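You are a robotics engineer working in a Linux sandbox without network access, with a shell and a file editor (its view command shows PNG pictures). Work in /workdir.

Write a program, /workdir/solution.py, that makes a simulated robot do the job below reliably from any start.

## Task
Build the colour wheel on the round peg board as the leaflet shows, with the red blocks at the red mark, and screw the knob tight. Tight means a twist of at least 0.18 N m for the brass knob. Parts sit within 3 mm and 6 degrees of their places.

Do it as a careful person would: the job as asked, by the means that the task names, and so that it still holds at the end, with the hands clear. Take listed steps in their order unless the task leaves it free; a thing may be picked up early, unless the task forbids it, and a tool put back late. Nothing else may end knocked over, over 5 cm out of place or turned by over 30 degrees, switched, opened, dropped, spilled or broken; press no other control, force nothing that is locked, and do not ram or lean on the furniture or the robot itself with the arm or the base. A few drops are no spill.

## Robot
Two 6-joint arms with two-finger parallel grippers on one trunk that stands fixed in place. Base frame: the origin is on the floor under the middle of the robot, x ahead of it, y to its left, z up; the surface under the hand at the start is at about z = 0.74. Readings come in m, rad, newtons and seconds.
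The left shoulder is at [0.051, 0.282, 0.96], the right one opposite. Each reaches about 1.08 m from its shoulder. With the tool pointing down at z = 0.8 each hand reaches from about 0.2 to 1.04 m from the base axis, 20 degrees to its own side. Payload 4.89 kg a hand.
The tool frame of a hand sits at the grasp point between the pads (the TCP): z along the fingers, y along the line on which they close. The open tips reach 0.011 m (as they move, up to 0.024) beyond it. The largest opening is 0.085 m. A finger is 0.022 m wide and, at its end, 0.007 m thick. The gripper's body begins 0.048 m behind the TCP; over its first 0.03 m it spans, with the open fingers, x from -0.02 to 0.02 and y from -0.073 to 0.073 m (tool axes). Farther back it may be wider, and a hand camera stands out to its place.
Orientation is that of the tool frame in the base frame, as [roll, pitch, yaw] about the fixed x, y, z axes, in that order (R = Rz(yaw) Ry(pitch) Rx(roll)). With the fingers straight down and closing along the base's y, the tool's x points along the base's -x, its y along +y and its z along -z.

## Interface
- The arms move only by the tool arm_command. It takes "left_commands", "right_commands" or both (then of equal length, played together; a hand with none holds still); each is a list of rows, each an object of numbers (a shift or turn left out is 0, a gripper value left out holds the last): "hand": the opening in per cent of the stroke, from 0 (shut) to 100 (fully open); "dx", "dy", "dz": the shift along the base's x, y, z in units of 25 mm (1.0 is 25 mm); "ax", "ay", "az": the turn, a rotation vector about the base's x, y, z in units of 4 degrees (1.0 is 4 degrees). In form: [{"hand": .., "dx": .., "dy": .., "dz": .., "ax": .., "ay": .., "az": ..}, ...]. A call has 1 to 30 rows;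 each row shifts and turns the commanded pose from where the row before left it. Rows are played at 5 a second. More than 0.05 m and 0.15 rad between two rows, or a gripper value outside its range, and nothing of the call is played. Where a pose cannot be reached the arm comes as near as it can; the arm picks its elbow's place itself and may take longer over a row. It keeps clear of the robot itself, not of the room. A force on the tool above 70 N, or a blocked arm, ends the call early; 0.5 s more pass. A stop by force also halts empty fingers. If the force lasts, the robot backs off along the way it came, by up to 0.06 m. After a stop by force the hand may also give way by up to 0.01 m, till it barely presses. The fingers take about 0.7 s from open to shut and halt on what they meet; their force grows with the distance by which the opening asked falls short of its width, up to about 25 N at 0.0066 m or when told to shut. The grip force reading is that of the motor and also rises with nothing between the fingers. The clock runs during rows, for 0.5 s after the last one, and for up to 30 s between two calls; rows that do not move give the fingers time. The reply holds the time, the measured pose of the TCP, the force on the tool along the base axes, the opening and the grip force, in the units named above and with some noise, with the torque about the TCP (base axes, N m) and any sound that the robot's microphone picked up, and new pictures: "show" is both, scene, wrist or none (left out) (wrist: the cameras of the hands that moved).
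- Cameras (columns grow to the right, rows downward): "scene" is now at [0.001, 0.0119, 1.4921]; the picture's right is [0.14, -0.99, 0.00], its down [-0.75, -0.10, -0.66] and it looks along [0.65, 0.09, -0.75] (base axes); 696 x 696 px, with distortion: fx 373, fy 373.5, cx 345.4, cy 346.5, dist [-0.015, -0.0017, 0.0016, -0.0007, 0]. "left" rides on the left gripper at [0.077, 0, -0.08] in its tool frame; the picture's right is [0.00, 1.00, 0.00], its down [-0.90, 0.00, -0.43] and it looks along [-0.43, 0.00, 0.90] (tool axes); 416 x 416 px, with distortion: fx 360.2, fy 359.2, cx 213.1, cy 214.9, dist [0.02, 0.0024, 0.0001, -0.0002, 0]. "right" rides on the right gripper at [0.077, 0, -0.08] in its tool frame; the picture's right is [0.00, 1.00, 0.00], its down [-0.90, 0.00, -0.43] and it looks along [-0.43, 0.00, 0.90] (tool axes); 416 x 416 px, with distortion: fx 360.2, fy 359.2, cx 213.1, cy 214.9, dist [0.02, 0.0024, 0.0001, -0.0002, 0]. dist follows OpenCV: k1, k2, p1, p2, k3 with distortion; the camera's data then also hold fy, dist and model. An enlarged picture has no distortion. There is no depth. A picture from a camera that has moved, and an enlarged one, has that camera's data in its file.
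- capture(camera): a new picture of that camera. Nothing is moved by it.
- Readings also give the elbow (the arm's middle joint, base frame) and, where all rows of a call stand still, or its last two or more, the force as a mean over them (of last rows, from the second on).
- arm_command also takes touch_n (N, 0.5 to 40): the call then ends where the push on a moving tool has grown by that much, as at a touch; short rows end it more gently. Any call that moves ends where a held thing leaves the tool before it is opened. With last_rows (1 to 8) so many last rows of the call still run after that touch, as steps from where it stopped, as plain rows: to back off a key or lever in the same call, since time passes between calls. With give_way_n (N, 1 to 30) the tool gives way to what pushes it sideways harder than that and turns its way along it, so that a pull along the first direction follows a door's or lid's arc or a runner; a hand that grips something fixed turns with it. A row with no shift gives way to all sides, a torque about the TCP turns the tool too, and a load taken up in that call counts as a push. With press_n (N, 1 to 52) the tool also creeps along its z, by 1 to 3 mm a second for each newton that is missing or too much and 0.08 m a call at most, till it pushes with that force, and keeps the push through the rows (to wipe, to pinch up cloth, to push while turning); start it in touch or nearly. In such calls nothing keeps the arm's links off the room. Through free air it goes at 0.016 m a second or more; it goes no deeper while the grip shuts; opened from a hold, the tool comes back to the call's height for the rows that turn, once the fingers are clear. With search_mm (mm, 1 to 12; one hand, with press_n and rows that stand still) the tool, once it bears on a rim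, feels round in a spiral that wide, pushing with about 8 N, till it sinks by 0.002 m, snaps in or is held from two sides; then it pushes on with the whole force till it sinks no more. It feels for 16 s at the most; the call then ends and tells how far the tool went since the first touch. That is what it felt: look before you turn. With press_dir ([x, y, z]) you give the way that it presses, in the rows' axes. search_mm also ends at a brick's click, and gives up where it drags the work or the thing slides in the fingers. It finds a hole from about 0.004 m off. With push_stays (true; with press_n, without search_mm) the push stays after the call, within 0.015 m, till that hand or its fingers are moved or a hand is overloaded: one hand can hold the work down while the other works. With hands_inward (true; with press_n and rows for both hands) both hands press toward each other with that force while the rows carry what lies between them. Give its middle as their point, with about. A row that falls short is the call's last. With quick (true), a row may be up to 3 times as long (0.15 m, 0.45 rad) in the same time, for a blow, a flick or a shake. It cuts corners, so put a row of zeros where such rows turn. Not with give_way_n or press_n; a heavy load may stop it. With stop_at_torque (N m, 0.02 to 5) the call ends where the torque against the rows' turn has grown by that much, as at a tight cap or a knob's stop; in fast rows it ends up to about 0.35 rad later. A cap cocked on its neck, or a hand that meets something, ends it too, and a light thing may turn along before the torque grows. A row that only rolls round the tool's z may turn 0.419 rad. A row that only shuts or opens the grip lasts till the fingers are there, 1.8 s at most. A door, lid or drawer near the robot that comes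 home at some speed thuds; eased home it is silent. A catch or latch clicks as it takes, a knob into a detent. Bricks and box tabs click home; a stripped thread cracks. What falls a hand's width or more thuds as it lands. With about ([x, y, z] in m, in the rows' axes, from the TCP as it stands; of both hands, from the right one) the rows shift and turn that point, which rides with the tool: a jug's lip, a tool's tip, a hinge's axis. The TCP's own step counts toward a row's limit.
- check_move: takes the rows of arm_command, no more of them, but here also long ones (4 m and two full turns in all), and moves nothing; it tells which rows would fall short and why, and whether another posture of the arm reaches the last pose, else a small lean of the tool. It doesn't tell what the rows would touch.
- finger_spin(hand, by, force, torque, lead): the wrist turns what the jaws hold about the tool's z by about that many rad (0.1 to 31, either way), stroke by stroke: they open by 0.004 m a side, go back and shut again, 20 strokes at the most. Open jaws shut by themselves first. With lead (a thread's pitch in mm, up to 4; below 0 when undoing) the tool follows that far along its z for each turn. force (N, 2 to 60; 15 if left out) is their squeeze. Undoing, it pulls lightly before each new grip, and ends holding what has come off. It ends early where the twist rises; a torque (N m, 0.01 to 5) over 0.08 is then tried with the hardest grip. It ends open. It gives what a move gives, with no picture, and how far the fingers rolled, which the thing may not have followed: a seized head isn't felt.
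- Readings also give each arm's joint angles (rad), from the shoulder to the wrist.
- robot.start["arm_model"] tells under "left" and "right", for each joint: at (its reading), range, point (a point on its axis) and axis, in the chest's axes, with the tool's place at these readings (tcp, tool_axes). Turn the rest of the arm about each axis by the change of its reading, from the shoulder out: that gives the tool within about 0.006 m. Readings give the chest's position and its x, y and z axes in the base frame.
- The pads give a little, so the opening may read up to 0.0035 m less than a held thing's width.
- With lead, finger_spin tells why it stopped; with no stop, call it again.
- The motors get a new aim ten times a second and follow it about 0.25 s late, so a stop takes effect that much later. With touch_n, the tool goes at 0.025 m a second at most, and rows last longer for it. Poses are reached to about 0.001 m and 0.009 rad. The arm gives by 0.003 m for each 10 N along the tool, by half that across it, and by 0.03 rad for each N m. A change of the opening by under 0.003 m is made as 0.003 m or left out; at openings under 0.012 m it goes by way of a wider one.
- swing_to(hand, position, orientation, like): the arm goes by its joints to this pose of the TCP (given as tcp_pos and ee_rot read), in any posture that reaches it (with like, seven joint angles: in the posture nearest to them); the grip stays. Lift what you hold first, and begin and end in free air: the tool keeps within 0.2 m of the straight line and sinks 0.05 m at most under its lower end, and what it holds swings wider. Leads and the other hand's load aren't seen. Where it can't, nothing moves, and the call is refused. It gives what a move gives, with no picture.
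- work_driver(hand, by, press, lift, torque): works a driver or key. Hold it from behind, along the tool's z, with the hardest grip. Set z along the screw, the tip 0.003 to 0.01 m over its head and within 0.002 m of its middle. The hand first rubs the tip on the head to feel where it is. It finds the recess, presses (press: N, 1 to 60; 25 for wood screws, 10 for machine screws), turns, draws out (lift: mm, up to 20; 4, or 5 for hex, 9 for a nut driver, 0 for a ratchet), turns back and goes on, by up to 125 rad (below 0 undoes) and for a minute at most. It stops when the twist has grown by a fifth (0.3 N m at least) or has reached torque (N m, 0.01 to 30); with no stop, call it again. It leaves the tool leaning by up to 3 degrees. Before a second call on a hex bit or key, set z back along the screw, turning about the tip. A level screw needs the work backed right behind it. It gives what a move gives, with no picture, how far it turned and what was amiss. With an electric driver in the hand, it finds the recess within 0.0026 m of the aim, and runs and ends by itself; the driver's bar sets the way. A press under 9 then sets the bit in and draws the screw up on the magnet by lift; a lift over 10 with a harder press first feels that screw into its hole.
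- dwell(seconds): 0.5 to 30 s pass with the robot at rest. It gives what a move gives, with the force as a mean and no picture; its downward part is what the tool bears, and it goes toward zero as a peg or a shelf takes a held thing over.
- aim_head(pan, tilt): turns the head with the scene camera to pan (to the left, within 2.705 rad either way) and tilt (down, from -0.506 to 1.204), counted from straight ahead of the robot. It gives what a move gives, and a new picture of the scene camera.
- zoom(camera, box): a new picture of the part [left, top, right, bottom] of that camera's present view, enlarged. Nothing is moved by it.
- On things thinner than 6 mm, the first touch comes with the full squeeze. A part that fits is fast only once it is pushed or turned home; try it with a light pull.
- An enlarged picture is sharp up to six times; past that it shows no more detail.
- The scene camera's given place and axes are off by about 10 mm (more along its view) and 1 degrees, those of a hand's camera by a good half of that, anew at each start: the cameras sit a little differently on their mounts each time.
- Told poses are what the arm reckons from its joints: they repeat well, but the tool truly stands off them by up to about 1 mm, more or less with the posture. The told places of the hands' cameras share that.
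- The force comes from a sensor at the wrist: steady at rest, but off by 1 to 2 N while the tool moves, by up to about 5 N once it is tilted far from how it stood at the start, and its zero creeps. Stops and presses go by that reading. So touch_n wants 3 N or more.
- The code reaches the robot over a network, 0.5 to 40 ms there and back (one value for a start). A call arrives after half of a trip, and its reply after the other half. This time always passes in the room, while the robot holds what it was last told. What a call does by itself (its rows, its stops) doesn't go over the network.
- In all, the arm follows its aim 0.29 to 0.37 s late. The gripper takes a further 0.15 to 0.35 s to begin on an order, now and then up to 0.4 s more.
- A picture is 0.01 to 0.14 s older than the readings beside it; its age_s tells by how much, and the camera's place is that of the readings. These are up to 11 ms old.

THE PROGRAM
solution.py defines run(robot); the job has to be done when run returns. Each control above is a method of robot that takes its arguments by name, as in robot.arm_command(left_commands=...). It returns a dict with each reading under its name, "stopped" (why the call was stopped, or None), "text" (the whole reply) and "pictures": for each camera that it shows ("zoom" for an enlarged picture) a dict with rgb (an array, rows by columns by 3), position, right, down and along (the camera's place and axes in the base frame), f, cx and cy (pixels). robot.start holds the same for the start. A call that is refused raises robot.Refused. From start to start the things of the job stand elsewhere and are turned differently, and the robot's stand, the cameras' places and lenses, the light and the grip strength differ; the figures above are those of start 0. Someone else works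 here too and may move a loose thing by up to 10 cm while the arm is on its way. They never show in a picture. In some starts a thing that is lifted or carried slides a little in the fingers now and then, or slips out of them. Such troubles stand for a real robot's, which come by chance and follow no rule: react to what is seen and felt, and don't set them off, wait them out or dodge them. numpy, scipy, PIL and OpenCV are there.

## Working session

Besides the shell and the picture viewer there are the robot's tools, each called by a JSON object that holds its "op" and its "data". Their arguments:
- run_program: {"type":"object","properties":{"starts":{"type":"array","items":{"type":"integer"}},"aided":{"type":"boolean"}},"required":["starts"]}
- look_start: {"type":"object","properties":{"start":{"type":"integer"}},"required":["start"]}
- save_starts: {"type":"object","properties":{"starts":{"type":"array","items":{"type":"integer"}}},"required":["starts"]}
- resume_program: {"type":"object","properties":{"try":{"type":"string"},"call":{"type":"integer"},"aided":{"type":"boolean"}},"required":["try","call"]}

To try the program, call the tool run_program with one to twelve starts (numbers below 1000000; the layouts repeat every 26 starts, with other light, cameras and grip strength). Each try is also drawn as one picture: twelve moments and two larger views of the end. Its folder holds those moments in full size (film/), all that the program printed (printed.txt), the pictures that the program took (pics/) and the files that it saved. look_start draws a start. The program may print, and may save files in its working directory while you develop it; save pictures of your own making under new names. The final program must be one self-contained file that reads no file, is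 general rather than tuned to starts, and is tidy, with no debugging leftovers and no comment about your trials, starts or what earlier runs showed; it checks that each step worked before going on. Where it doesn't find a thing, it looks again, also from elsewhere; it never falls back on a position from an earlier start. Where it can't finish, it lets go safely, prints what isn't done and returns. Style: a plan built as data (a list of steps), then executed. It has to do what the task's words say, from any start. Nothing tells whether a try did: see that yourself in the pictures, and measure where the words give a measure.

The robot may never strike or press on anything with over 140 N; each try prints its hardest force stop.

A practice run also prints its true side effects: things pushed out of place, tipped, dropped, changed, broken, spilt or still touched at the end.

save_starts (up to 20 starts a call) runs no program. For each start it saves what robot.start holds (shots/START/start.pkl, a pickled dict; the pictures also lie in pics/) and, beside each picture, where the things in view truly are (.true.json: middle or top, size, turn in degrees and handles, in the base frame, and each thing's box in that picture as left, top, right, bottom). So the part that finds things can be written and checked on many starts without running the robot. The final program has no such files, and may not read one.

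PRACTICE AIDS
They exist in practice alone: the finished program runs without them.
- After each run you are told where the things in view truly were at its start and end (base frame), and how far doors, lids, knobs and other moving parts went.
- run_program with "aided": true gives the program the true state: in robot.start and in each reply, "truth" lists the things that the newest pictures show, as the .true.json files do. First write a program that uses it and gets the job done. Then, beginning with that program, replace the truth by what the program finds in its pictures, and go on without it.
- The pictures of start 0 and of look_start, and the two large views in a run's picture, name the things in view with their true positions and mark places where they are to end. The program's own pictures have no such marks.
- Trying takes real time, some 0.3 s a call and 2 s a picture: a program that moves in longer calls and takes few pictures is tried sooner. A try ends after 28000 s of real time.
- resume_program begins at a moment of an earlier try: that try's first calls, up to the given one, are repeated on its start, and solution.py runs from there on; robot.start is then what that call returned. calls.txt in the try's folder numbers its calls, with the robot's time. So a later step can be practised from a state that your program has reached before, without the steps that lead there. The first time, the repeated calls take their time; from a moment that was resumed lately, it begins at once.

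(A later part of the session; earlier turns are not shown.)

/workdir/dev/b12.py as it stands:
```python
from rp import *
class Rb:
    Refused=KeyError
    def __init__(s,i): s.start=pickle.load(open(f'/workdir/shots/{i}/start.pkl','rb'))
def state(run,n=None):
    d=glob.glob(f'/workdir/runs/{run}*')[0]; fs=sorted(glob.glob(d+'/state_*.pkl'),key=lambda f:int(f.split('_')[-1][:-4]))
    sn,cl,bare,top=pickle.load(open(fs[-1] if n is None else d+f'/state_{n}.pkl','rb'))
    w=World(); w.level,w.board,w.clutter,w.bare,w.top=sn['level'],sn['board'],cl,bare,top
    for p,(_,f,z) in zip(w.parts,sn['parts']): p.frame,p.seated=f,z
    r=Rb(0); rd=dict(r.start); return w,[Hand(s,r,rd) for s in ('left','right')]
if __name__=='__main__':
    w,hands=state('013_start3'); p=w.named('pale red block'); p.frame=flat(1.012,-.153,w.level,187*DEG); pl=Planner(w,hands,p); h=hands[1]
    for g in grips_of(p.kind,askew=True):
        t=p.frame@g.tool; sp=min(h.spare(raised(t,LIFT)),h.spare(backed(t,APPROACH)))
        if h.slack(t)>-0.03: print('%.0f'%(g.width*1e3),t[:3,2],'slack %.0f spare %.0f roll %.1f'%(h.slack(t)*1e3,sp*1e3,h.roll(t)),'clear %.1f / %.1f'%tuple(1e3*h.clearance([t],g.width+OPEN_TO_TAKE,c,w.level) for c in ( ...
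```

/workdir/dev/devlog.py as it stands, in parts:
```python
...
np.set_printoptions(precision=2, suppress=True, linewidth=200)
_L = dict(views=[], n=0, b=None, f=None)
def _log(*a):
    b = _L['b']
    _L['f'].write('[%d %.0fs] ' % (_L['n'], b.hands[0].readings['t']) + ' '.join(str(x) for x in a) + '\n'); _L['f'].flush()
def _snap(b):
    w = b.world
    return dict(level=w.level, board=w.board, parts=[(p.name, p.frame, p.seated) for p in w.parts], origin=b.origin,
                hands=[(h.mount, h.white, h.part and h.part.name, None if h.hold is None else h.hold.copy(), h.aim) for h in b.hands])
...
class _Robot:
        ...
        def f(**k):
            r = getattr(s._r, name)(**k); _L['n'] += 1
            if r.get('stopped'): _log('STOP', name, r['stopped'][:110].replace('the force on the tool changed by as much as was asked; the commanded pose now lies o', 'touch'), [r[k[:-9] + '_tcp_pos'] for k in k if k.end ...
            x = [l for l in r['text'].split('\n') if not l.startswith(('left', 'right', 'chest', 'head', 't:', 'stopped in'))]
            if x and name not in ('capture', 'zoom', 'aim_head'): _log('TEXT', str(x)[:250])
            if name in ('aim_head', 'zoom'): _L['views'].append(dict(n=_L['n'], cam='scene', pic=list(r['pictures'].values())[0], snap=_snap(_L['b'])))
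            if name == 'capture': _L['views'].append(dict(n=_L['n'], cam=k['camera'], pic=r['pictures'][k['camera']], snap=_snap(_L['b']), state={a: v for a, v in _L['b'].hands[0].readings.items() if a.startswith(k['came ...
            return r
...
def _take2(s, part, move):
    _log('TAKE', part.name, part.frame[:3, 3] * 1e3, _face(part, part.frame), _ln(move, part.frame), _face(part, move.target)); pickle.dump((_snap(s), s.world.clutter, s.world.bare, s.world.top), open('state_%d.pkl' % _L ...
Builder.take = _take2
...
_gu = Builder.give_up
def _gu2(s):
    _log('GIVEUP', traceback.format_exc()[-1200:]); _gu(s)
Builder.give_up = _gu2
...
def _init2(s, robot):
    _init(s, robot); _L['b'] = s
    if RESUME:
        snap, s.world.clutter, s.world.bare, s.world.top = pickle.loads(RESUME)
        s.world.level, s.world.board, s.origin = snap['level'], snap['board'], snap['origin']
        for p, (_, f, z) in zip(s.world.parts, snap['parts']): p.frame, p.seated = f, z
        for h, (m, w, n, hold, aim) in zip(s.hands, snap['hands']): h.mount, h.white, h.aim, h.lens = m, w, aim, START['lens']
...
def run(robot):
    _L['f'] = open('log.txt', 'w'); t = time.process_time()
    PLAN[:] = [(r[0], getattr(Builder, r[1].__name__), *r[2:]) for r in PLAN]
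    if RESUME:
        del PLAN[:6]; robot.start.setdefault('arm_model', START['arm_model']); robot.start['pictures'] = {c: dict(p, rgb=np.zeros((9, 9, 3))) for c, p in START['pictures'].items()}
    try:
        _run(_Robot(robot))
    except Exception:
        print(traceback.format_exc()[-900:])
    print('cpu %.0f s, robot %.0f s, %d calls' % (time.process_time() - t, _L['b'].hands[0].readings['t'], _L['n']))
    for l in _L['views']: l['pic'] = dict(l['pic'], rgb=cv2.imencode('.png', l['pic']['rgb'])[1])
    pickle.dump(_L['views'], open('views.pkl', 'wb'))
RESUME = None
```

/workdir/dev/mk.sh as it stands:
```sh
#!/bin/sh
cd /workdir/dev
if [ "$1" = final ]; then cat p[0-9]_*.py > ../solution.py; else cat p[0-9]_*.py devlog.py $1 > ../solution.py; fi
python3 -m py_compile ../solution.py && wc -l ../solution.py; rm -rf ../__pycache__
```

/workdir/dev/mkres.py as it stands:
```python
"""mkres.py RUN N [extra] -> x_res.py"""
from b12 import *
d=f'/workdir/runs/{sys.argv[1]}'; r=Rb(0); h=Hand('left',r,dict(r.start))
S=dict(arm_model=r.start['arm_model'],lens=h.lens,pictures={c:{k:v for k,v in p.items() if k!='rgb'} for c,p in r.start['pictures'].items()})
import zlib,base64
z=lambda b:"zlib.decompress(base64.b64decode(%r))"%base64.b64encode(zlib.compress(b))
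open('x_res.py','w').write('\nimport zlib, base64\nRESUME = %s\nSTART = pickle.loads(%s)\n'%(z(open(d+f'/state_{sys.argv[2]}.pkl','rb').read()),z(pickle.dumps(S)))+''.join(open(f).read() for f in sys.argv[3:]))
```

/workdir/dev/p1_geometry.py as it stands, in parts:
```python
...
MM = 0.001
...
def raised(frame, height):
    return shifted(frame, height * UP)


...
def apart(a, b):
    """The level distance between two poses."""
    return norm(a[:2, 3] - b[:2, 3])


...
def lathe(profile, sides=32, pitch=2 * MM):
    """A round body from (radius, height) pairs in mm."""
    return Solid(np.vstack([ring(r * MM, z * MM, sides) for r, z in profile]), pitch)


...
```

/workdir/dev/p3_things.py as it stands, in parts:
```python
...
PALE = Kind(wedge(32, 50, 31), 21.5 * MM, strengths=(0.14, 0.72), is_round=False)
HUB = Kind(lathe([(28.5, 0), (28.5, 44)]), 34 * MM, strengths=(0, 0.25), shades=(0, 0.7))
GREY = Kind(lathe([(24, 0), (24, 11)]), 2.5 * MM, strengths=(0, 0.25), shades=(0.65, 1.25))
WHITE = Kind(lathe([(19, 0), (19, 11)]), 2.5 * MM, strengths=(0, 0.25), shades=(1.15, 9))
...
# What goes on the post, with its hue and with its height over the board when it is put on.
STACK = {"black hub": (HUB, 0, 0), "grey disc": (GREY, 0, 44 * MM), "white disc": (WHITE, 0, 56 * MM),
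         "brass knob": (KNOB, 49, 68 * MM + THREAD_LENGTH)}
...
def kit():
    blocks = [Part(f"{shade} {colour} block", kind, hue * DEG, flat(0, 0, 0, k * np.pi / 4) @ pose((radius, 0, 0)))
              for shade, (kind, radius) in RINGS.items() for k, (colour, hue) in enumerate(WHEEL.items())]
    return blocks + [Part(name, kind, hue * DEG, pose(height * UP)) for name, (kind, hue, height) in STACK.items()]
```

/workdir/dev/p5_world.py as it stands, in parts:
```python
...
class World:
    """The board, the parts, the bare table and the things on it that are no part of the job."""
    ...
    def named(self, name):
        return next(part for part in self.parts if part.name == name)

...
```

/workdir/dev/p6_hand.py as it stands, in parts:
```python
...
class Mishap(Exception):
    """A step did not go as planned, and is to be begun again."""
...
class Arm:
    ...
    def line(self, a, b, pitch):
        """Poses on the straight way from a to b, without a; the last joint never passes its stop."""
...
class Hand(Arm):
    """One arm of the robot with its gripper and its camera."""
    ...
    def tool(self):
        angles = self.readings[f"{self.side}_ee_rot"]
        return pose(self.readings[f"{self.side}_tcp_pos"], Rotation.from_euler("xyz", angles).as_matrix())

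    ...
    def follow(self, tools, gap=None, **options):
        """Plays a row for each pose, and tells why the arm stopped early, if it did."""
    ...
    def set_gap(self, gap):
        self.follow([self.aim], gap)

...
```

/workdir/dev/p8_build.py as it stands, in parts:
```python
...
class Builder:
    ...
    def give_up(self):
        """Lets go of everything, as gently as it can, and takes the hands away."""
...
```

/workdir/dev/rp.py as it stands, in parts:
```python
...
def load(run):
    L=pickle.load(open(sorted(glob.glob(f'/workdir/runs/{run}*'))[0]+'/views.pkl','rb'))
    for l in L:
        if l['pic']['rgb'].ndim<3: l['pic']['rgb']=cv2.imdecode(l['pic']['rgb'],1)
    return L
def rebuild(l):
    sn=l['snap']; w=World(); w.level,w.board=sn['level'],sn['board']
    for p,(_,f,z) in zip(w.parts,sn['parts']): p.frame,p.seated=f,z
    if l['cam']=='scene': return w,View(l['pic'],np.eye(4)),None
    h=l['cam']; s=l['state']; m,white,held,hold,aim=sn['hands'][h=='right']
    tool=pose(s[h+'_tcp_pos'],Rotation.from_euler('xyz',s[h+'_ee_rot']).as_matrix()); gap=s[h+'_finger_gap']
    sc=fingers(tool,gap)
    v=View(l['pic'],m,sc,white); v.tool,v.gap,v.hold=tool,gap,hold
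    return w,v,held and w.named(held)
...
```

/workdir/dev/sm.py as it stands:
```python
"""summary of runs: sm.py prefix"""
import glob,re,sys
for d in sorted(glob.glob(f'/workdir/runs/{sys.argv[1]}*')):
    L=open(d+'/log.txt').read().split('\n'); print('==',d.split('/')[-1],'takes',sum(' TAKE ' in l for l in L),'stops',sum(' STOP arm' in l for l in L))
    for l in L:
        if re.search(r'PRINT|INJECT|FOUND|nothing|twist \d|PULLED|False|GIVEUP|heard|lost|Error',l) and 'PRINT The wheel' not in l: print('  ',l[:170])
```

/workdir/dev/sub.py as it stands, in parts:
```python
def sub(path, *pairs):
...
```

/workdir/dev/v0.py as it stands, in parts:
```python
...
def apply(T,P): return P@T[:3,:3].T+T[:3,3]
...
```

{"op": "run_program", "data": {"starts": [10,11,27,30]}}

```text
start 10: the program ran to its end; ended at 787 s after 389 calls; force stops 0; side effects: none; picture: runs/021_start10/film.png
truly, at the start (base frame, m): round peg board middle [0.816, 0.158, 0.79], turned -88.0 degrees; deep red block middle [0.637, 0.406, 0.749], turned -33.0 degrees; deep orange block middle [0.639, 0.25, 0.749], turned -103.0 degrees; deep yellow block middle [0.985, 0.492, 0.749], turned 17.0 degrees; deep green block middle [0.853, 0.355, 0.749], turned 94.0 degrees; deep teal block middle [0.852, 0.499, 0.749], turned -62.0 degrees; deep blue block middle [0.653, 0.528, 0.749], turned -49.0 degrees; deep purple block middle [0.727, 0.392, 0.749], turned -95.0 degrees; deep pink block middle [0.935, 0.351, 0.749], turned -92.0 degrees; pale red block middle [1.016, -0.052, 0.755], turned -96.0 degrees; pale orange block middle [0.958, -0.044, 0.755], turned -102.0 degrees; pale yellow block middle [0.668, -0.085, 0.755], turned 105.0 degrees; pale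 green block middle [0.728, -0.135, 0.755], turned -95.0 degrees; pale teal block middle [0.728, -0.021, 0.755], turned 174.0 degrees; pale blue block middle [0.607, 0.152, 0.755], turned -145.0 degrees; pale purple block middle [0.843, -0.028, 0.755], turned 167.0 degrees
truly, at the end (base frame, m): round peg board middle [0.816, 0.158, 0.79], turned -88.0 degrees; deep red block middle [0.734, 0.155, 0.769], turned 92.0 degrees; deep orange block middle [0.76, 0.098, 0.769], turned 137.0 degrees; deep yellow block middle [0.819, 0.077, 0.769], turned -178.0 degrees; deep green block middle [0.876, 0.102, 0.769], turned -133.0 degrees; deep teal block middle [0.898, 0.161, 0.769], turned -88.0 degrees; deep blue block middle [0.872, 0.218, 0.769], turned -43.0 degrees; deep purple block middle [0.813, 0.24, 0.769], turned 2.0 degrees; deep pink block middle [0.756, 0.214, 0.769], turned 47.0 degrees; pale red block middle [0.77, 0.157, 0.775], turned 92.0 degrees; pale orange block middle [0.785, 0.125, 0.775], turned 137.0 degrees; pale yellow block middle [0.818, 0.112, 0.775], turned -178.0 degrees; pale green block middle [0.85, 0.127, 0.775], turned -133.0 degrees; pale teal block middle [0.862, 0.16, 0.775], turned -88.0 degrees; pale blue block middle [0.848, 0.192, 0.775], turned -43.0 degrees; pale purple block middle [0.814, 0.204, 0.775], turned 2.0 degrees
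fit the pale red block: the pale red block has slid in the fingers
The wheel is built and the knob is tight.
cpu 35 s, robot 787 s, 389 calls

start 11: the program ran to its end; ended at 825 s after 422 calls; force stops 0; side effects: none; picture: runs/021_start11/film.png
truly, at the start (base frame, m): round peg board middle [0.854, 0.153, 0.79], turned -93.0 degrees; deep red block middle [0.657, 0.339, 0.749], turned -162.0 degrees; deep orange block middle [0.776, 0.341, 0.749], turned -80.0 degrees; deep yellow block middle [0.955, 0.486, 0.749], turned -20.0 degrees; deep green block middle [0.855, 0.385, 0.749], turned -97.0 degrees; deep teal block middle [0.841, 0.478, 0.749], turned 10.0 degrees; deep blue block middle [0.655, 0.432, 0.749], turned -157.0 degrees; deep purple block middle [0.743, 0.449, 0.749], turned -101.0 degrees; deep pink block middle [0.956, 0.367, 0.749], turned -37.0 degrees; pale red block middle [0.883, -0.202, 0.755], turned -21.0 degrees; pale orange block middle [0.909, -0.102, 0.755], turned -78.0 degrees; pale yellow block middle [0.644, -0.221, 0.755], turned 118.0 degrees; pale green block middle [0.661, -0.097, 0.755], turned 70.0 degrees; pale teal block middle [0.752, -0.066, 0.755], turned 171.0 degrees; pale blue block middle [0.652, 0.006, 0.755], turned 84.0 degrees; pale purple block middle [0.84, -0.067, 0.755], turned 85.0 degrees
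truly, at the end (base frame, m): round peg board middle [0.853, 0.153, 0.79], turned -93.0 degrees; deep red block middle [0.772, 0.158, 0.769], turned 87.0 degrees; deep orange block middle [0.792, 0.099, 0.769], turned 132.0 degrees; deep yellow block middle [0.848, 0.071, 0.769], turned 176.0 degrees; deep green block middle [0.908, 0.092, 0.769], turned -138.0 degrees; deep teal block middle [0.935, 0.148, 0.769], turned -93.0 degrees; deep blue block middle [0.914, 0.207, 0.769], turned -48.0 degrees; deep purple block middle [0.858, 0.235, 0.769], turned -3.0 degrees; deep pink block middle [0.799, 0.214, 0.769], turned 42.0 degrees; pale red block middle [0.808, 0.156, 0.775], turned 87.0 degrees; pale orange block middle [0.819, 0.123, 0.775], turned 133.0 degrees; pale yellow block middle [0.85, 0.107, 0.775], turned 177.0 degrees; pale green block middle [0.884, 0.119, 0.775], turned -138.0 degrees; pale teal block middle [0.899, 0.15, 0.775], turned -93.0 degrees; pale blue block middle [0.888, 0.183, 0.775], turned -49.0 degrees; pale purple block middle [0.856, 0.199, 0.775], turned -3.0 degrees
The wheel is built and the knob is tight.
cpu 38 s, robot 825 s, 422 calls

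start 27: the program ran to its end; ended at 941 s after 480 calls; force stops 0; side effects: none; picture: runs/021_start27/film.png
truly, at the start (base frame, m): round peg board middle [0.852, 0.175, 0.79], turned -93.0 degrees; deep red block middle [0.653, 0.365, 0.749], turned -4.0 degrees; deep orange block middle [0.858, 0.42, 0.749], turned -88.0 degrees; deep yellow block middle [1.045, 0.53, 0.749], turned -7.0 degrees; deep green block middle [0.773, 0.372, 0.749], turned -164.0 degrees; deep teal block middle [0.85, 0.52, 0.749], turned 91.0 degrees; deep blue block middle [0.661, 0.465, 0.749], turned -116.0 degrees; deep purple block middle [0.755, 0.493, 0.749], turned -89.0 degrees; deep pink block middle [0.956, 0.401, 0.749], turned -179.0 degrees; pale red block middle [0.992, -0.111, 0.755], turned 70.0 degrees; pale orange block middle [0.94, -0.033, 0.755], turned -103.0 degrees; pale yellow block middle [0.638, -0.044, 0.755], turned 160.0 degrees; pale green block middle [0.731, -0.098, 0.755], turned -129.0 degrees; pale teal block middle [0.776, -0.025, 0.755], turned 91.0 degrees; pale blue block middle [0.718, -0.003, 0.755], turned 69.0 degrees; pale purple block middle [0.851, -0.001, 0.755], turned 12.0 degrees
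truly, at the end (base frame, m): round peg board middle [0.851, 0.176, 0.79], turned -94.0 degrees; deep red block middle [0.769, 0.181, 0.769], turned 86.0 degrees; deep orange block middle [0.789, 0.122, 0.769], turned 131.0 degrees; deep yellow block middle [0.845, 0.094, 0.769], turned 176.0 degrees; deep green block middle [0.905, 0.114, 0.769], turned -139.0 degrees; deep teal block middle [0.933, 0.17, 0.769], turned -95.0 degrees; deep blue block middle [0.913, 0.229, 0.769], turned -49.0 degrees; deep purple block middle [0.856, 0.258, 0.769], turned -4.0 degrees; deep pink block middle [0.797, 0.238, 0.769], turned 41.0 degrees; pale red block middle [0.805, 0.179, 0.775], turned 86.0 degrees; pale orange block middle [0.816, 0.146, 0.775], turned 131.0 degrees; pale yellow block middle [0.848, 0.13, 0.775], turned 176.0 degrees; pale green block middle [0.882, 0.141, 0.775], turned -140.0 degrees; pale teal block middle [0.897, 0.172, 0.775], turned -94.0 degrees; pale blue block middle [0.886, 0.206, 0.775], turned -49.0 degrees; pale purple block middle [0.854, 0.222, 0.775], turned -4.0 degrees
fit the deep green block: stopped in row 2 (left hand): the held thing left the tool; the commanded pose is now the measured one
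fit the deep teal block: stopped in row 9 (left hand): the held thing left the tool; the commanded pose is now the measured one
fit the brass knob: stopped in row 8 (left hand): the held thing left the tool; the commanded pose is now the measured one
The wheel is built and the knob is tight.
cpu 51 s, robot 941 s, 480 calls

start 30: the program ran to its end; ended at 954 s after 507 calls; force stops 0; side effects: none; picture: runs/021_start30/film.png
truly, at the start (base frame, m): round peg board middle [0.877, 0.064, 0.79], turned -90.0 degrees; deep red block middle [0.693, 0.172, 0.749], turned -24.0 degrees; deep orange block middle [0.701, 0.272, 0.749], turned -65.0 degrees; deep yellow block middle [1.019, 0.358, 0.749], turned 2.0 degrees; deep green block middle [0.805, 0.267, 0.749], turned -88.0 degrees; deep teal block middle [0.884, 0.361, 0.749], turned -77.0 degrees; deep blue block middle [0.689, 0.406, 0.749], turned -133.0 degrees; deep purple block middle [0.807, 0.374, 0.749], turned -105.0 degrees; deep pink block middle [0.926, 0.259, 0.749], turned -27.0 degrees; pale red block middle [1.012, -0.209, 0.755], turned 137.0 degrees; pale orange block middle [0.989, -0.117, 0.755], turned 123.0 degrees; pale yellow block middle [0.725, -0.173, 0.755], turned 0.0 degrees; pale green block middle [0.816, -0.232, 0.755], turned -43.0 degrees; pale teal block middle [0.814, -0.099, 0.755], turned 94.0 degrees; pale blue block middle [0.725, -0.115, 0.755], turned -88.0 degrees; pale purple block middle [0.915, -0.131, 0.755], turned 3.0 degrees
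truly, at the end (base frame, m): round peg board middle [0.877, 0.064, 0.79], turned -90.0 degrees; deep red block middle [0.795, 0.063, 0.769], turned 91.0 degrees; deep orange block middle [0.82, 0.006, 0.769], turned 135.0 degrees; deep yellow block middle [0.878, -0.018, 0.769], turned -179.0 degrees; deep green block middle [0.935, 0.006, 0.769], turned -135.0 degrees; deep teal block middle [0.959, 0.065, 0.769], turned -90.0 degrees; deep blue block middle [0.935, 0.122, 0.769], turned -45.0 degrees; deep purple block middle [0.877, 0.146, 0.769], turned 0.0 degrees; deep pink block middle [0.819, 0.121, 0.769], turned 45.0 degrees; pale red block middle [0.831, 0.064, 0.775], turned 90.0 degrees; pale orange block middle [0.845, 0.031, 0.775], turned 135.0 degrees; pale yellow block middle [0.877, 0.018, 0.775], turned -180.0 degrees; pale green block middle [0.91, 0.032, 0.775], turned -135.0 degrees; pale teal block middle [0.924, 0.064, 0.775], turned -89.0 degrees; pale blue block middle [0.91, 0.097, 0.775], turned -45.0 degrees; pale purple block middle [0.877, 0.111, 0.775], turned 0.0 degrees
fit the deep teal block: stopped in row 4 (left hand): the held thing left the tool; the commanded pose is now the measured one
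fit the pale red block: the pale red block has slid in the fingers
fit the pale red block: stopped in row 1 (right hand): the held thing left the tool; the commanded pose is now the measured one
fit the pale blue block: stopped in row 5 (left hand): the held thing left the tool; the commanded pose is now the measured one
fit the pale blue block: the pale blue block has slid in the fingers
The wheel is built and the knob is tight.
cpu 46 s, robot 954 s, 507 calls
```

```bash
cd /workdir/dev; python3 sm.py 021; grep -h "STOP arm" ../runs/021*/log.txt | sed 's/.*hand): //' | cut -c1-50 | sort | uniq -c; grep -h "seat " ../runs/021*/log.txt | grep -E "hub|disc|knob" | cut -c1-120
```

```text
== 021_start10 takes 22 stops 0
   [185 278s] PRINT fit the pale red block: the pale red block has slid in the fingers
   [386 783s]   twist 0.26 [816.8 158.2 857.7]
   [389 787s] PRINT cpu 35 s, robot 787 s, 389 calls
== 021_start11 takes 23 stops 2
   [419 821s]   twist 0.27 [853.6 153.  857.7]
   [422 825s] PRINT cpu 38 s, robot 825 s, 422 calls
== 021_start27 takes 28 stops 9
   [129 194s] PRINT fit the deep green block: stopped in row 2 (left hand): the held thing left the tool; the commanded pose is now the measured one
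   [129 194s]   lost deep green block
   [137 202s] FOUND deep green block 4 (array([776.26, 368.32, 749.14]), 'up+0')
   [157 236s] PRINT fit the deep teal block: stopped in row 9 (left hand): the held thing left the tool; the commanded pose is now the measured one
   [157 236s]   lost deep teal block
   [165 246s] FOUND deep teal block 4 (array([849.32, 463.62, 749.14]), 'up+0')
   [418 676s] PRINT fit the brass knob: stopped in row 8 (left hand): the held thing left the tool; the commanded pose is now the measured one
   [418 676s]   lost brass knob
   [426 685s] FOUND brass knob 4 (array([785.34, -37.02, 752.94]), 'side+0')
   [436 704s]   lost brass knob
   [448 720s] FOUND brass knob 4 (array([657.04, -90.99, 750.04]), 'up+0')
   [477 936s]   twist 0.28 [851.  175.6 859.2]
   [480 941s] PRINT cpu 51 s, robot 941 s, 480 calls
== 021_start30 takes 29 stops 5
   [145 216s] PRINT fit the deep teal block: stopped in row 4 (left hand): the held thing left the tool; the commanded pose is now the measured one
   [145 216s]   lost deep teal block
   [153 224s] FOUND deep teal block 4 (array([883.65, 356.05, 749.11]), 'up+0')
   [179 263s]   seat deep blue block False 1 sup 1.00 n 105 [-0.06 -0.28  2.44  2.51 -0.2  -0.01]
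   [220 325s] PRINT fit the pale red block: the pale red block has slid in the fingers
   [234 343s] PRINT fit the pale red block: stopped in row 1 (right hand): the held thing left the tool; the commanded pose is now the measured one
   [234 343s]   lost pale red block
   [242 352s] FOUND pale red block 4 (array([ 692.59, -395.06,  755.61]), 'up+0')
   [334 516s] PRINT fit the pale blue block: stopped in row 5 (left hand): the held thing left the tool; the commanded pose is now the measured one
   [334 516s]   lost pale blue block
   [343 531s] FOUND pale blue block 4 (array([746.5 , -69.3 , 756.11]), 'short+0')
   [351 543s] PRINT fit the pale blue block: the pale blue block has slid in the fingers
   [355 547s]   lost pale blue block
   [366 558s] FOUND pale blue block 4 (array([ 673.03, -134.39,  757.08]), 'end+0')
   [504 949s]   twist 0.31 [877.4  63.4 858.9]
   [507 954s] PRINT cpu 46 s, robot 954 s, 507 calls
      5 it sank and bears again, or is held from two sides
      5 the force on the tool changed by as much as was as
      6 the held thing left the tool; the commanded pose i
[333 541s]   seat black hub True 1 sup 0.75 n 72 [-0.   -0.01  1.86  0.32  0.11 -0.06]
[346 560s]   seat grey disc True 1 sup 1.00 n 64 [-0.03 -0.01  0.68  0.12 -0.03 -0.01]
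[360 584s]   seat white disc True 1 sup 1.00 n 76 [-0.11  0.21  0.17 -1.18 -0.57 -0.11]
[373 601s]   seat brass knob True 1 sup 0.97 n 62 [-0.09  0.04 -0.15 -0.83  1.02 -0.02]
[375 603s]   seat brass knob True 1 sup 0.98 n 63 [-0.09  0.04  0.05 -0.74  1.   -0.02]
[388 784s]   seat brass knob True 1 sup 0.95 n 61 [-0.32  0.01  0.01 -0.77 -1.26  0.  ]
[347 545s]   seat black hub True 1 sup 0.81 n 78 [-0.01 -0.    1.71 -0.2  -0.01  0.08]
[361 571s]   seat grey disc True 1 sup 1.00 n 64 [-0.   -0.11  1.03  0.82  0.12  0.03]
[375 595s]   seat white disc True 1 sup 1.00 n 64 [ 0.01  0.03  0.34 -0.12  0.2  -0.01]
[402 633s]   seat brass knob True 1 sup 0.91 n 58 [-0.24 -0.13  0.41  0.63 -0.38 -0.  ]
[404 635s]   seat brass knob True 1 sup 0.92 n 59 [-0.24 -0.09  0.3   0.58 -0.12  0.  ]
[421 823s]   seat brass knob True 1 sup 0.91 n 58 [-0.26  0.    0.25 -1.14 -1.34 -0.02]
[384 621s]   seat black hub True 1 sup 0.94 n 132 [ 0.1   0.14  1.8  -0.1   0.04 -0.38]
[397 643s]   seat grey disc True 1 sup 1.00 n 76 [0.15 0.03 0.79 0.33 0.94 0.03]
[411 666s]   seat white disc True 1 sup 0.97 n 93 [-0.18 -0.1  -0.81  0.12 -0.05  0.07]
[462 742s]   seat brass knob True 1 sup 1.00 n 64 [-0.1  -0.28  0.76 -0.44 -0.82 -0.04]
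[464 744s]   seat brass knob True 1 sup 1.00 n 64 [-0.1  -0.3   0.55 -0.96 -0.11  0.03]
[479 938s]   seat brass knob True 1 sup 0.95 n 61 [-0.04  0.07  0.72  0.7  -0.19 -0.01]
[434 673s]   seat black hub True 1 sup 0.79 n 76 [-0.02  0.01  1.98 -0.27 -0.4   0.13]
[447 696s]   seat grey disc True 1 sup 1.00 n 64 [-0.01 -0.16  0.89  1.42  0.26 -0.02]
[461 718s]   seat white disc True 1 sup 1.00 n 76 [-0.18 -0.11 -0.14  0.01  0.02 -0.04]
[489 760s]   seat brass knob True 1 sup 0.98 n 63 [ 0.03 -0.13  0.13 -0.7   0.17 -0.02]
[491 762s]   seat brass knob True 1 sup 1.00 n 64 [ 0.03 -0.14 -0.02 -0.75  0.17 -0.03]
[506 951s]   seat brass knob True 1 sup 0.98 n 63 [ 0.01  0.03  0.19  0.17 -0.2   0.03]
```

```bash
cd /workdir/dev; grep -n -B6 -A3 "seat deep blue block False" ../runs/021_start30/log.txt | cut -c1-170
python3 - <<'E'
from sub import sub
sub('p3_things.py',("lathe([(28.5, 0), (28.5, 44)])","lathe([(28.5, 0), (28.5, 45.5)])"),("(GREY, 0, 44 * MM)","(GREY, 0, 45.5 * MM)"),("(WHITE, 0, 56 * MM)","(WHITE, 0, 56.5 * MM)"))
E
cat > x_slip.py <<'E'


_X = dict(left=None)
_glide = Hand.glide
def _glide2(s, *corners, gap=None):
    if _X['left'] is None:
        _X['rng'] = rng = np.random.default_rng(int(s.robot.start['left_tcp_pos'][0] * 1e4) + SEED)
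        names = [p.name for p in kit()]
        _X['left'] = [names[i] for i in (*rng.choice(8, 4, replace=False), *rng.choice(8, 6, replace=False) + 8, 16, 17, 18, 19)]
    rng = _X['rng']
    if s.part and s.part.name in _X['left'] and apart(s.aim, corners[-1]) > 0.08:
        _X['left'].remove(s.part.name)
        tools = [t for a, b in zip([s.aim, *corners], corners) for t in s.line(a, b, 0.035)]
        k = int(rng.integers(max(1, len(tools) // 3), len(tools) + 1)); s.follow(tools[:k], quick=True)
        rest = (tools[k:] + [tools[-1]] * 3)[:3]
        s.follow(rest, s.gap + 0.012, quick=True); _log('INJECT', s.part.name, s.tool[:3, 3] * 1e3); s.follow([raised(s.aim, 0.04)], quick=True); s.set_gap(0)
        raise Mishap('injected drop')
    _glide(s, *corners, gap=gap)
Hand.glide = _glide2
_perform = perform
def perform(builder, title, step, *a):
    try:
        _perform(builder, title, step, *a)
    except Unfinished as e:
        if step.__name__ != 'fit' or builder.world.named(a[0]).kind.is_round: raise
        print('SKIPPED', title, e); pickle.dump((_snap(builder), builder.world.clutter, builder.world.bare, builder.world.top), open('state_%d.pkl' % _L['n'], 'wb')); builder.give_up()
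        p = builder.world.named(a[0])
        if p.frame is not None: builder.world.clutter = np.vstack([builder.world.clutter, apply(p.frame, p.kind.solid.skin)])
        builder.world.parts.remove(p)
def print(*a):
    if 'injected' not in str(a): builtins.print(*[str(x)[:130] for x in a])
    _log('PRINT', *a)
SEED = 0
E
python3 - <<'E'
from sub import sub
sub('/workdir/dev/devlog.py',("pickle.dump((_snap(s), s.world.clutter, s.world.bare, s.world.top), open('state_%d.pkl' % _L['n'], 'wb')); _take","_L['states'][_L['n']] = pickle.dumps((_snap(s), s.world.clutter, s.world.bare, s.world.top)); _take"),
("_L = dict(views=[], ","_L = dict(states={}, views=[], "),
("    pickle.dump(_L['views'], open('views.pkl', 'wb'))","    pickle.dump(_L['states'], open('states.pkl', 'wb'))\n    for k in range(0, len(_L['views']), 90): pickle.dump(_L['views'][k:k + 90], open('views%d.pkl' % (k // 90), 'wb'))"),
("    _log('GIVEUP', traceback.format_exc()[-1200:]); _gu(s)","    _log('GIVEUP', traceback.format_exc()[-700:]); _L['states'][_L['n']] = pickle.dumps((_snap(s), s.world.clutter, s.world.bare, s.world.top)); _gu(s)"))
sub('/workdir/dev/x_slip.py',("pickle.dump((_snap(builder), builder.world.clutter, builder.world.bare, builder.world.top), open('state_%d.pkl' % _L['n'], 'wb')); ",""))
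sub('/workdir/dev/rp.py',("    L=pickle.load(open(sorted(glob.glob(f'/workdir/runs/{run}*'))[0]+'/views.pkl','rb'))","    L=[l for f in sorted(glob.glob(sorted(glob.glob(f'/workdir/runs/{run}*'))[0]+'/views*.pkl')) for l in pickle.load(open(f,'rb'))]"),
("    for p,(_,f,z) in zip(w.parts,sn['parts']): p.frame,p.seated=f,z","    w.parts=[w.named(n) for n,_,_ in sn['parts']]\n    for p,(_,f,z) in zip(w.parts,sn['parts']): p.frame,p.seated=f,z"))
sub('/workdir/dev/b12.py',(("    d=glob.glob(f'/workdir/runs/{run}*')[0]; fs=","    w=World()"),"    sn,cl,bare,top=pickle.loads(raw_state(run,n))\n"),
("def state(run,n=None):","""def raw_state(run,n=None):
    d=sorted(glob.glob(f'/workdir/runs/{run}*'))[0]
    S=pickle.load(open(d+'/states.pkl','rb')) if os.path.exists(d+'/states.pkl') else {int(f.split('_')[-1][:-4]):open(f,'rb').read() for f in glob.glob(d+'/state_*.pkl')}
    return S[max(S) if n is None else int(n)]
def state(run,n=None):"""),
("    for p,(_,f,z) in zip(w.parts,sn['parts']): p.frame,p.seated=f,z","    w.parts=[w.named(n) for n,_,_ in sn['parts']]\n    for p,(_,f,z) in zip(w.parts,sn['parts']): p.frame,p.seated=f,z"))
sub('/workdir/dev/mkres.py',("open(d+f'/state_{sys.argv[2]}.pkl','rb').read()","raw_state(sys.argv[1],sys.argv[2])"))
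sub('/workdir/dev/devlog.py',("        for p, (_, f, z) in zip(s.world.parts, snap['parts'])","        s.world.parts = [s.world.named(n) for n, _, _ in snap['parts']]\n        for p, (_, f, z) in zip(s.world.parts, snap['parts'])"))
E
./mk.sh x_slip.py
```

```text
44-[166 243s]   seat deep teal block True 1 sup 1.00 n 142 [-0.01  0.25  0.24 -0.51 -0.04 -0.21]
45-[166 243s] TAKE deep blue block [689.21 405.38 740.11] up+0 left +15/+0>+15/+0 w 36 to [0.94 0.12] cost 1 up+0
46-[174 256s]   hold True [ 0.08  0.02 -1.2 ] mm [-0.05  0.04 -0.13] deg gap 0.0364 sup 0.93
47-[174 256s]   board True [0.14 0.02 0.09] mm [0.   0.   0.04] deg sup 0.92 n 233
48-[176 260s]   insert True -0.5 mm F [0.2, -1.2, 0.5] aim-tool [-0.46  0.24  0.5 ] mm [-0.17  0.05 -0.22] deg
49-[179 263s]   board True [-0.14 -0.15 -0.12] mm [ 0.    0.   -0.07] deg sup 0.89 n 405
50:[179 263s]   seat deep blue block False 1 sup 1.00 n 105 [-0.06 -0.28  2.44  2.51 -0.2  -0.01]
51-[185 268s]   seat deep blue block True 3 sup 0.99 n 451 [ 0.01  0.11  0.15 -0.04 -0.76 -0.05]
52-[185 268s] TAKE deep purple block [806.82 373.73 740.11] up+0 left -15/+0>-15/+0 w 36 to [0.88 0.15] cost 2 up+0
53-[193 284s]   hold True [ 0.1  -0.28 -0.59] mm [ 0.26 -0.01  0.05] deg gap 0.0364 sup 0.90
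1977 ../solution.py
```

{"op": "run_program", "data": {"starts": [28,31,32,33]}}

```text
start 28: the program ran to its end; ended at 1511 s after 997 calls; force stops 0; side effects: none; picture: runs/022_start28/film.png
truly, at the start (base frame, m): round peg board middle [0.839, 0.011, 0.79], turned -90.0 degrees; deep red block middle [0.657, 0.091, 0.749], turned -62.0 degrees; deep orange block middle [0.738, 0.209, 0.749], turned 21.0 degrees; deep yellow block middle [1.038, 0.324, 0.749], turned 144.0 degrees; deep green block middle [0.819, 0.22, 0.749], turned -93.0 degrees; deep teal block middle [0.85, 0.362, 0.749], turned -62.0 degrees; deep blue block middle [0.644, 0.283, 0.749], turned 173.0 degrees; deep purple block middle [0.75, 0.338, 0.749], turned -62.0 degrees; deep pink block middle [1.012, 0.22, 0.749], turned -139.0 degrees; pale red block middle [0.899, -0.303, 0.755], turned 123.0 degrees; pale orange block middle [0.942, -0.223, 0.755], turned 46.0 degrees; pale yellow block middle [0.631, -0.263, 0.755], turned 8.0 degrees; pale green block middle [0.696, -0.164, 0.755], turned -95.0 degrees; pale teal block middle [0.75, -0.194, 0.755], turned -97.0 degrees; pale blue block middle [0.655, -0.011, 0.755], turned -114.0 degrees; pale purple block middle [0.876, -0.179, 0.755], turned -91.0 degrees
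truly, at the end (base frame, m): round peg board middle [0.84, 0.013, 0.79], turned -91.0 degrees; deep red block middle [0.758, 0.014, 0.769], turned 89.0 degrees; deep orange block middle [0.781, -0.044, 0.769], turned 134.0 degrees; deep yellow block middle [1.037, 0.17, 0.758], turned 35.0 degrees; deep green block middle [0.897, -0.046, 0.769], turned -137.0 degrees; deep teal block middle [0.921, 0.012, 0.769], turned -91.0 degrees; deep blue block middle [0.898, 0.07, 0.769], turned -46.0 degrees; deep purple block middle [0.84, 0.095, 0.769], turned -1.0 degrees; deep pink block middle [0.782, 0.072, 0.769], turned 44.0 degrees; pale red block middle [0.794, 0.014, 0.775], turned 89.0 degrees; pale orange block middle [0.806, -0.019, 0.775], turned 135.0 degrees; pale yellow block middle [0.839, -0.034, 0.775], turned 179.0 degrees; pale green block middle [0.871, -0.02, 0.775], turned -136.0 degrees; pale teal block middle [0.885, 0.013, 0.775], turned -91.0 degrees; pale blue block middle [0.873, 0.045, 0.775], turned -47.0 degrees; pale purple block middle [0.841, 0.06, 0.775], turned -1.0 degrees
SKIPPED fit the deep yellow block no hand can get at the deep yellow block
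fit the pale yellow block: the pale yellow block has slid in the fingers
Stopped: the white disc is not to be found. Not done: fit the white disc; fit the brass knob; screw the knob tight; stand clear
cpu 149 s, robot 1510 s, 997 calls

start 31: the program ran to its end; ended at 1458 s after 890 calls; force stops 0; side effects: none; picture: runs/022_start31/film.png
truly, at the start (base frame, m): round peg board middle [0.862, 0.046, 0.79], turned 90.0 degrees; deep red block middle [0.668, 0.152, 0.749], turned 12.0 degrees; deep orange block middle [0.717, 0.243, 0.749], turned -103.0 degrees; deep yellow block middle [0.971, 0.328, 0.749], turned 32.0 degrees; deep green block middle [0.802, 0.229, 0.749], turned -93.0 degrees; deep teal block middle [0.876, 0.385, 0.749], turned -111.0 degrees; deep blue block middle [0.648, 0.375, 0.749], turned 16.0 degrees; deep purple block middle [0.745, 0.362, 0.749], turned -90.0 degrees; deep pink block middle [0.895, 0.221, 0.749], turned -164.0 degrees; pale red block middle [0.981, -0.179, 0.755], turned -76.0 degrees; pale orange block middle [0.891, -0.126, 0.755], turned -173.0 degrees; pale yellow block middle [0.7, -0.091, 0.755], turned 113.0 degrees; pale green block middle [0.681, -0.213, 0.755], turned 94.0 degrees; pale teal block middle [0.742, -0.194, 0.755], turned -80.0 degrees; pale blue block middle [0.702, -0.017, 0.755], turned -95.0 degrees; pale purple block middle [0.817, -0.167, 0.755], turned 97.0 degrees
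truly, at the end (base frame, m): round peg board middle [0.858, 0.046, 0.79], turned 90.0 degrees; deep red block middle [0.94, 0.046, 0.769], turned -90.0 degrees; deep orange block middle [0.916, 0.104, 0.769], turned -45.0 degrees; deep yellow block middle [0.858, 0.127, 0.769], turned 0.0 degrees; deep green block middle [0.8, 0.103, 0.769], turned 45.0 degrees; deep teal block middle [0.776, 0.045, 0.769], turned 90.0 degrees; deep blue block middle [0.801, -0.013, 0.769], turned 135.0 degrees; deep purple block middle [0.859, -0.036, 0.769], turned 179.0 degrees; deep pink block middle [0.916, -0.012, 0.769], turned -136.0 degrees; pale red block middle [0.904, 0.046, 0.775], turned -90.0 degrees; pale orange block middle [0.891, 0.079, 0.775], turned -45.0 degrees; pale yellow block middle [0.858, 0.092, 0.775], turned 0.0 degrees; pale green block middle [0.825, 0.078, 0.775], turned 45.0 degrees; pale teal block middle [0.812, 0.045, 0.775], turned 90.0 degrees; pale blue block middle [0.826, 0.013, 0.775], turned 135.0 degrees; pale purple block middle [0.859, -0.001, 0.775], turned -180.0 degrees
fit the pale orange block: arm_command was refused: row 1 steps farther than a row can; nothing moved
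fit the pale green block: stopped in row 6 (right hand): the held thing left the tool; the commanded pose is now the measured one
The wheel is built and the knob is tight.
cpu 100 s, robot 1458 s, 889 calls

start 32: the program ran to its end; ended at 1587 s after 979 calls; force stops 0; side effects: none; picture: runs/022_start32/film.png
truly, at the start (base frame, m): round peg board middle [0.858, 0.008, 0.79], turned -94.0 degrees; deep red block middle [0.65, 0.062, 0.749], turned -121.0 degrees; deep orange block middle [0.714, 0.204, 0.749], turned -50.0 degrees; deep yellow block middle [0.955, 0.327, 0.749], turned 171.0 degrees; deep green block middle [0.826, 0.241, 0.749], turned 162.0 degrees; deep teal block middle [0.838, 0.352, 0.749], turned -75.0 degrees; deep blue block middle [0.641, 0.311, 0.749], turned 60.0 degrees; deep purple block middle [0.757, 0.368, 0.749], turned 97.0 degrees; deep pink block middle [0.919, 0.235, 0.749], turned 97.0 degrees; pale red block middle [0.927, -0.237, 0.755], turned 154.0 degrees; pale orange block middle [0.937, -0.169, 0.755], turned -83.0 degrees; pale yellow block middle [0.69, -0.377, 0.755], turned -37.0 degrees; pale green block middle [0.751, -0.29, 0.755], turned -20.0 degrees; pale teal block middle [0.718, -0.211, 0.755], turned -37.0 degrees; pale blue block middle [0.66, -0.087, 0.755], turned 73.0 degrees; pale purple block middle [0.801, -0.168, 0.755], turned -85.0 degrees
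truly, at the end (base frame, m): round peg board middle [0.858, 0.008, 0.79], turned -94.0 degrees; deep red block middle [0.776, 0.014, 0.769], turned 86.0 degrees; deep orange block middle [0.796, -0.046, 0.769], turned 131.0 degrees; deep yellow block middle [0.851, -0.074, 0.769], turned 176.0 degrees; deep green block middle [0.911, -0.054, 0.769], turned -140.0 degrees; deep teal block middle [0.939, 0.002, 0.769], turned -94.0 degrees; deep blue block middle [0.92, 0.062, 0.769], turned -49.0 degrees; deep purple block middle [0.864, 0.09, 0.769], turned -4.0 degrees; deep pink block middle [0.804, 0.07, 0.769], turned 43.0 degrees; pale red block middle [0.812, 0.012, 0.775], turned 86.0 degrees; pale orange block middle [0.822, -0.022, 0.775], turned 130.0 degrees; pale yellow block middle [0.854, -0.038, 0.775], turned 175.0 degrees; pale green block middle [0.888, -0.027, 0.775], turned -139.0 degrees; pale teal block middle [0.903, 0.005, 0.775], turned -94.0 degrees; pale blue block middle [0.893, 0.038, 0.775], turned -49.0 degrees; pale purple block middle [0.861, 0.054, 0.775], turned -4.0 degrees
fit the deep blue block: stopped in row 8 (left hand): the held thing left the tool; the commanded pose is now the measured one
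fit the deep pink block: stopped in row 2 (left hand): the held thing left the tool; the commanded pose is now the measured one
fit the deep pink block: the fingers did not get round the deep pink block
fit the pale teal block: the pale teal block is not where it was
fit the pale teal block: the pale teal block has slid in the fingers
fit the pale blue block: the pale blue block is not where it was
fit the pale blue block: the pale blue block has slid in the fingers
The wheel is built and the knob is tight.
cpu 119 s, robot 1587 s, 979 calls

start 33: the program ran to its end; ended at 1540 s after 907 calls; force stops 0; side effects: none; picture: runs/022_start33/film.png
truly, at the start (base frame, m): round peg board middle [0.85, 0.115, 0.79], turned 179.0 degrees; deep red block middle [0.673, 0.211, 0.749], turned -97.0 degrees; deep orange block middle [0.734, 0.335, 0.749], turned -80.0 degrees; deep yellow block middle [1.068, 0.373, 0.749], turned -95.0 degrees; deep green block middle [0.829, 0.333, 0.749], turned -39.0 degrees; deep teal block middle [0.872, 0.428, 0.749], turned 16.0 degrees; deep blue block middle [0.651, 0.446, 0.749], turned 112.0 degrees; deep purple block middle [0.747, 0.455, 0.749], turned -65.0 degrees; deep pink block middle [0.974, 0.33, 0.749], turned -72.0 degrees; pale red block middle [0.91, -0.181, 0.755], turned 40.0 degrees; pale orange block middle [0.914, -0.086, 0.755], turned -109.0 degrees; pale yellow block middle [0.692, -0.207, 0.755], turned 46.0 degrees; pale green block middle [0.76, -0.167, 0.755], turned -97.0 degrees; pale teal block middle [0.753, -0.05, 0.755], turned -82.0 degrees; pale blue block middle [0.65, -0.081, 0.755], turned -40.0 degrees; pale purple block middle [0.837, -0.154, 0.755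], turned -86.0 degrees
truly, at the end (base frame, m): round peg board middle [0.849, 0.117, 0.79], turned 179.0 degrees; deep red block middle [0.85, 0.198, 0.769], turned -1.0 degrees; deep orange block middle [0.791, 0.176, 0.769], turned 44.0 degrees; deep yellow block middle [0.767, 0.118, 0.769], turned 89.0 degrees; deep green block middle [0.79, 0.06, 0.769], turned 134.0 degrees; deep teal block middle [0.847, 0.035, 0.769], turned 178.0 degrees; deep blue block middle [0.906, 0.058, 0.769], turned -137.0 degrees; deep purple block middle [0.931, 0.115, 0.769], turned -91.0 degrees; deep pink block middle [0.908, 0.174, 0.769], turned -45.0 degrees; pale red block middle [0.849, 0.163, 0.775], turned -1.0 degrees; pale orange block middle [0.817, 0.15, 0.775], turned 44.0 degrees; pale yellow block middle [0.803, 0.118, 0.775], turned 89.0 degrees; pale green block middle [0.815, 0.085, 0.775], turned 134.0 degrees; pale teal block middle [0.847, 0.07, 0.775], turned 179.0 degrees; pale blue block middle [0.88, 0.084, 0.775], turned -136.0 degrees; pale purple block middle [0.895, 0.116, 0.775], turned -91.0 degrees
fit the deep blue block: the fingers did not get round the deep blue block
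fit the pale teal block: the pale teal block cannot go to its seat as it is held
The wheel is built and the knob is tight.
cpu 95 s, robot 1540 s, 907 calls
```

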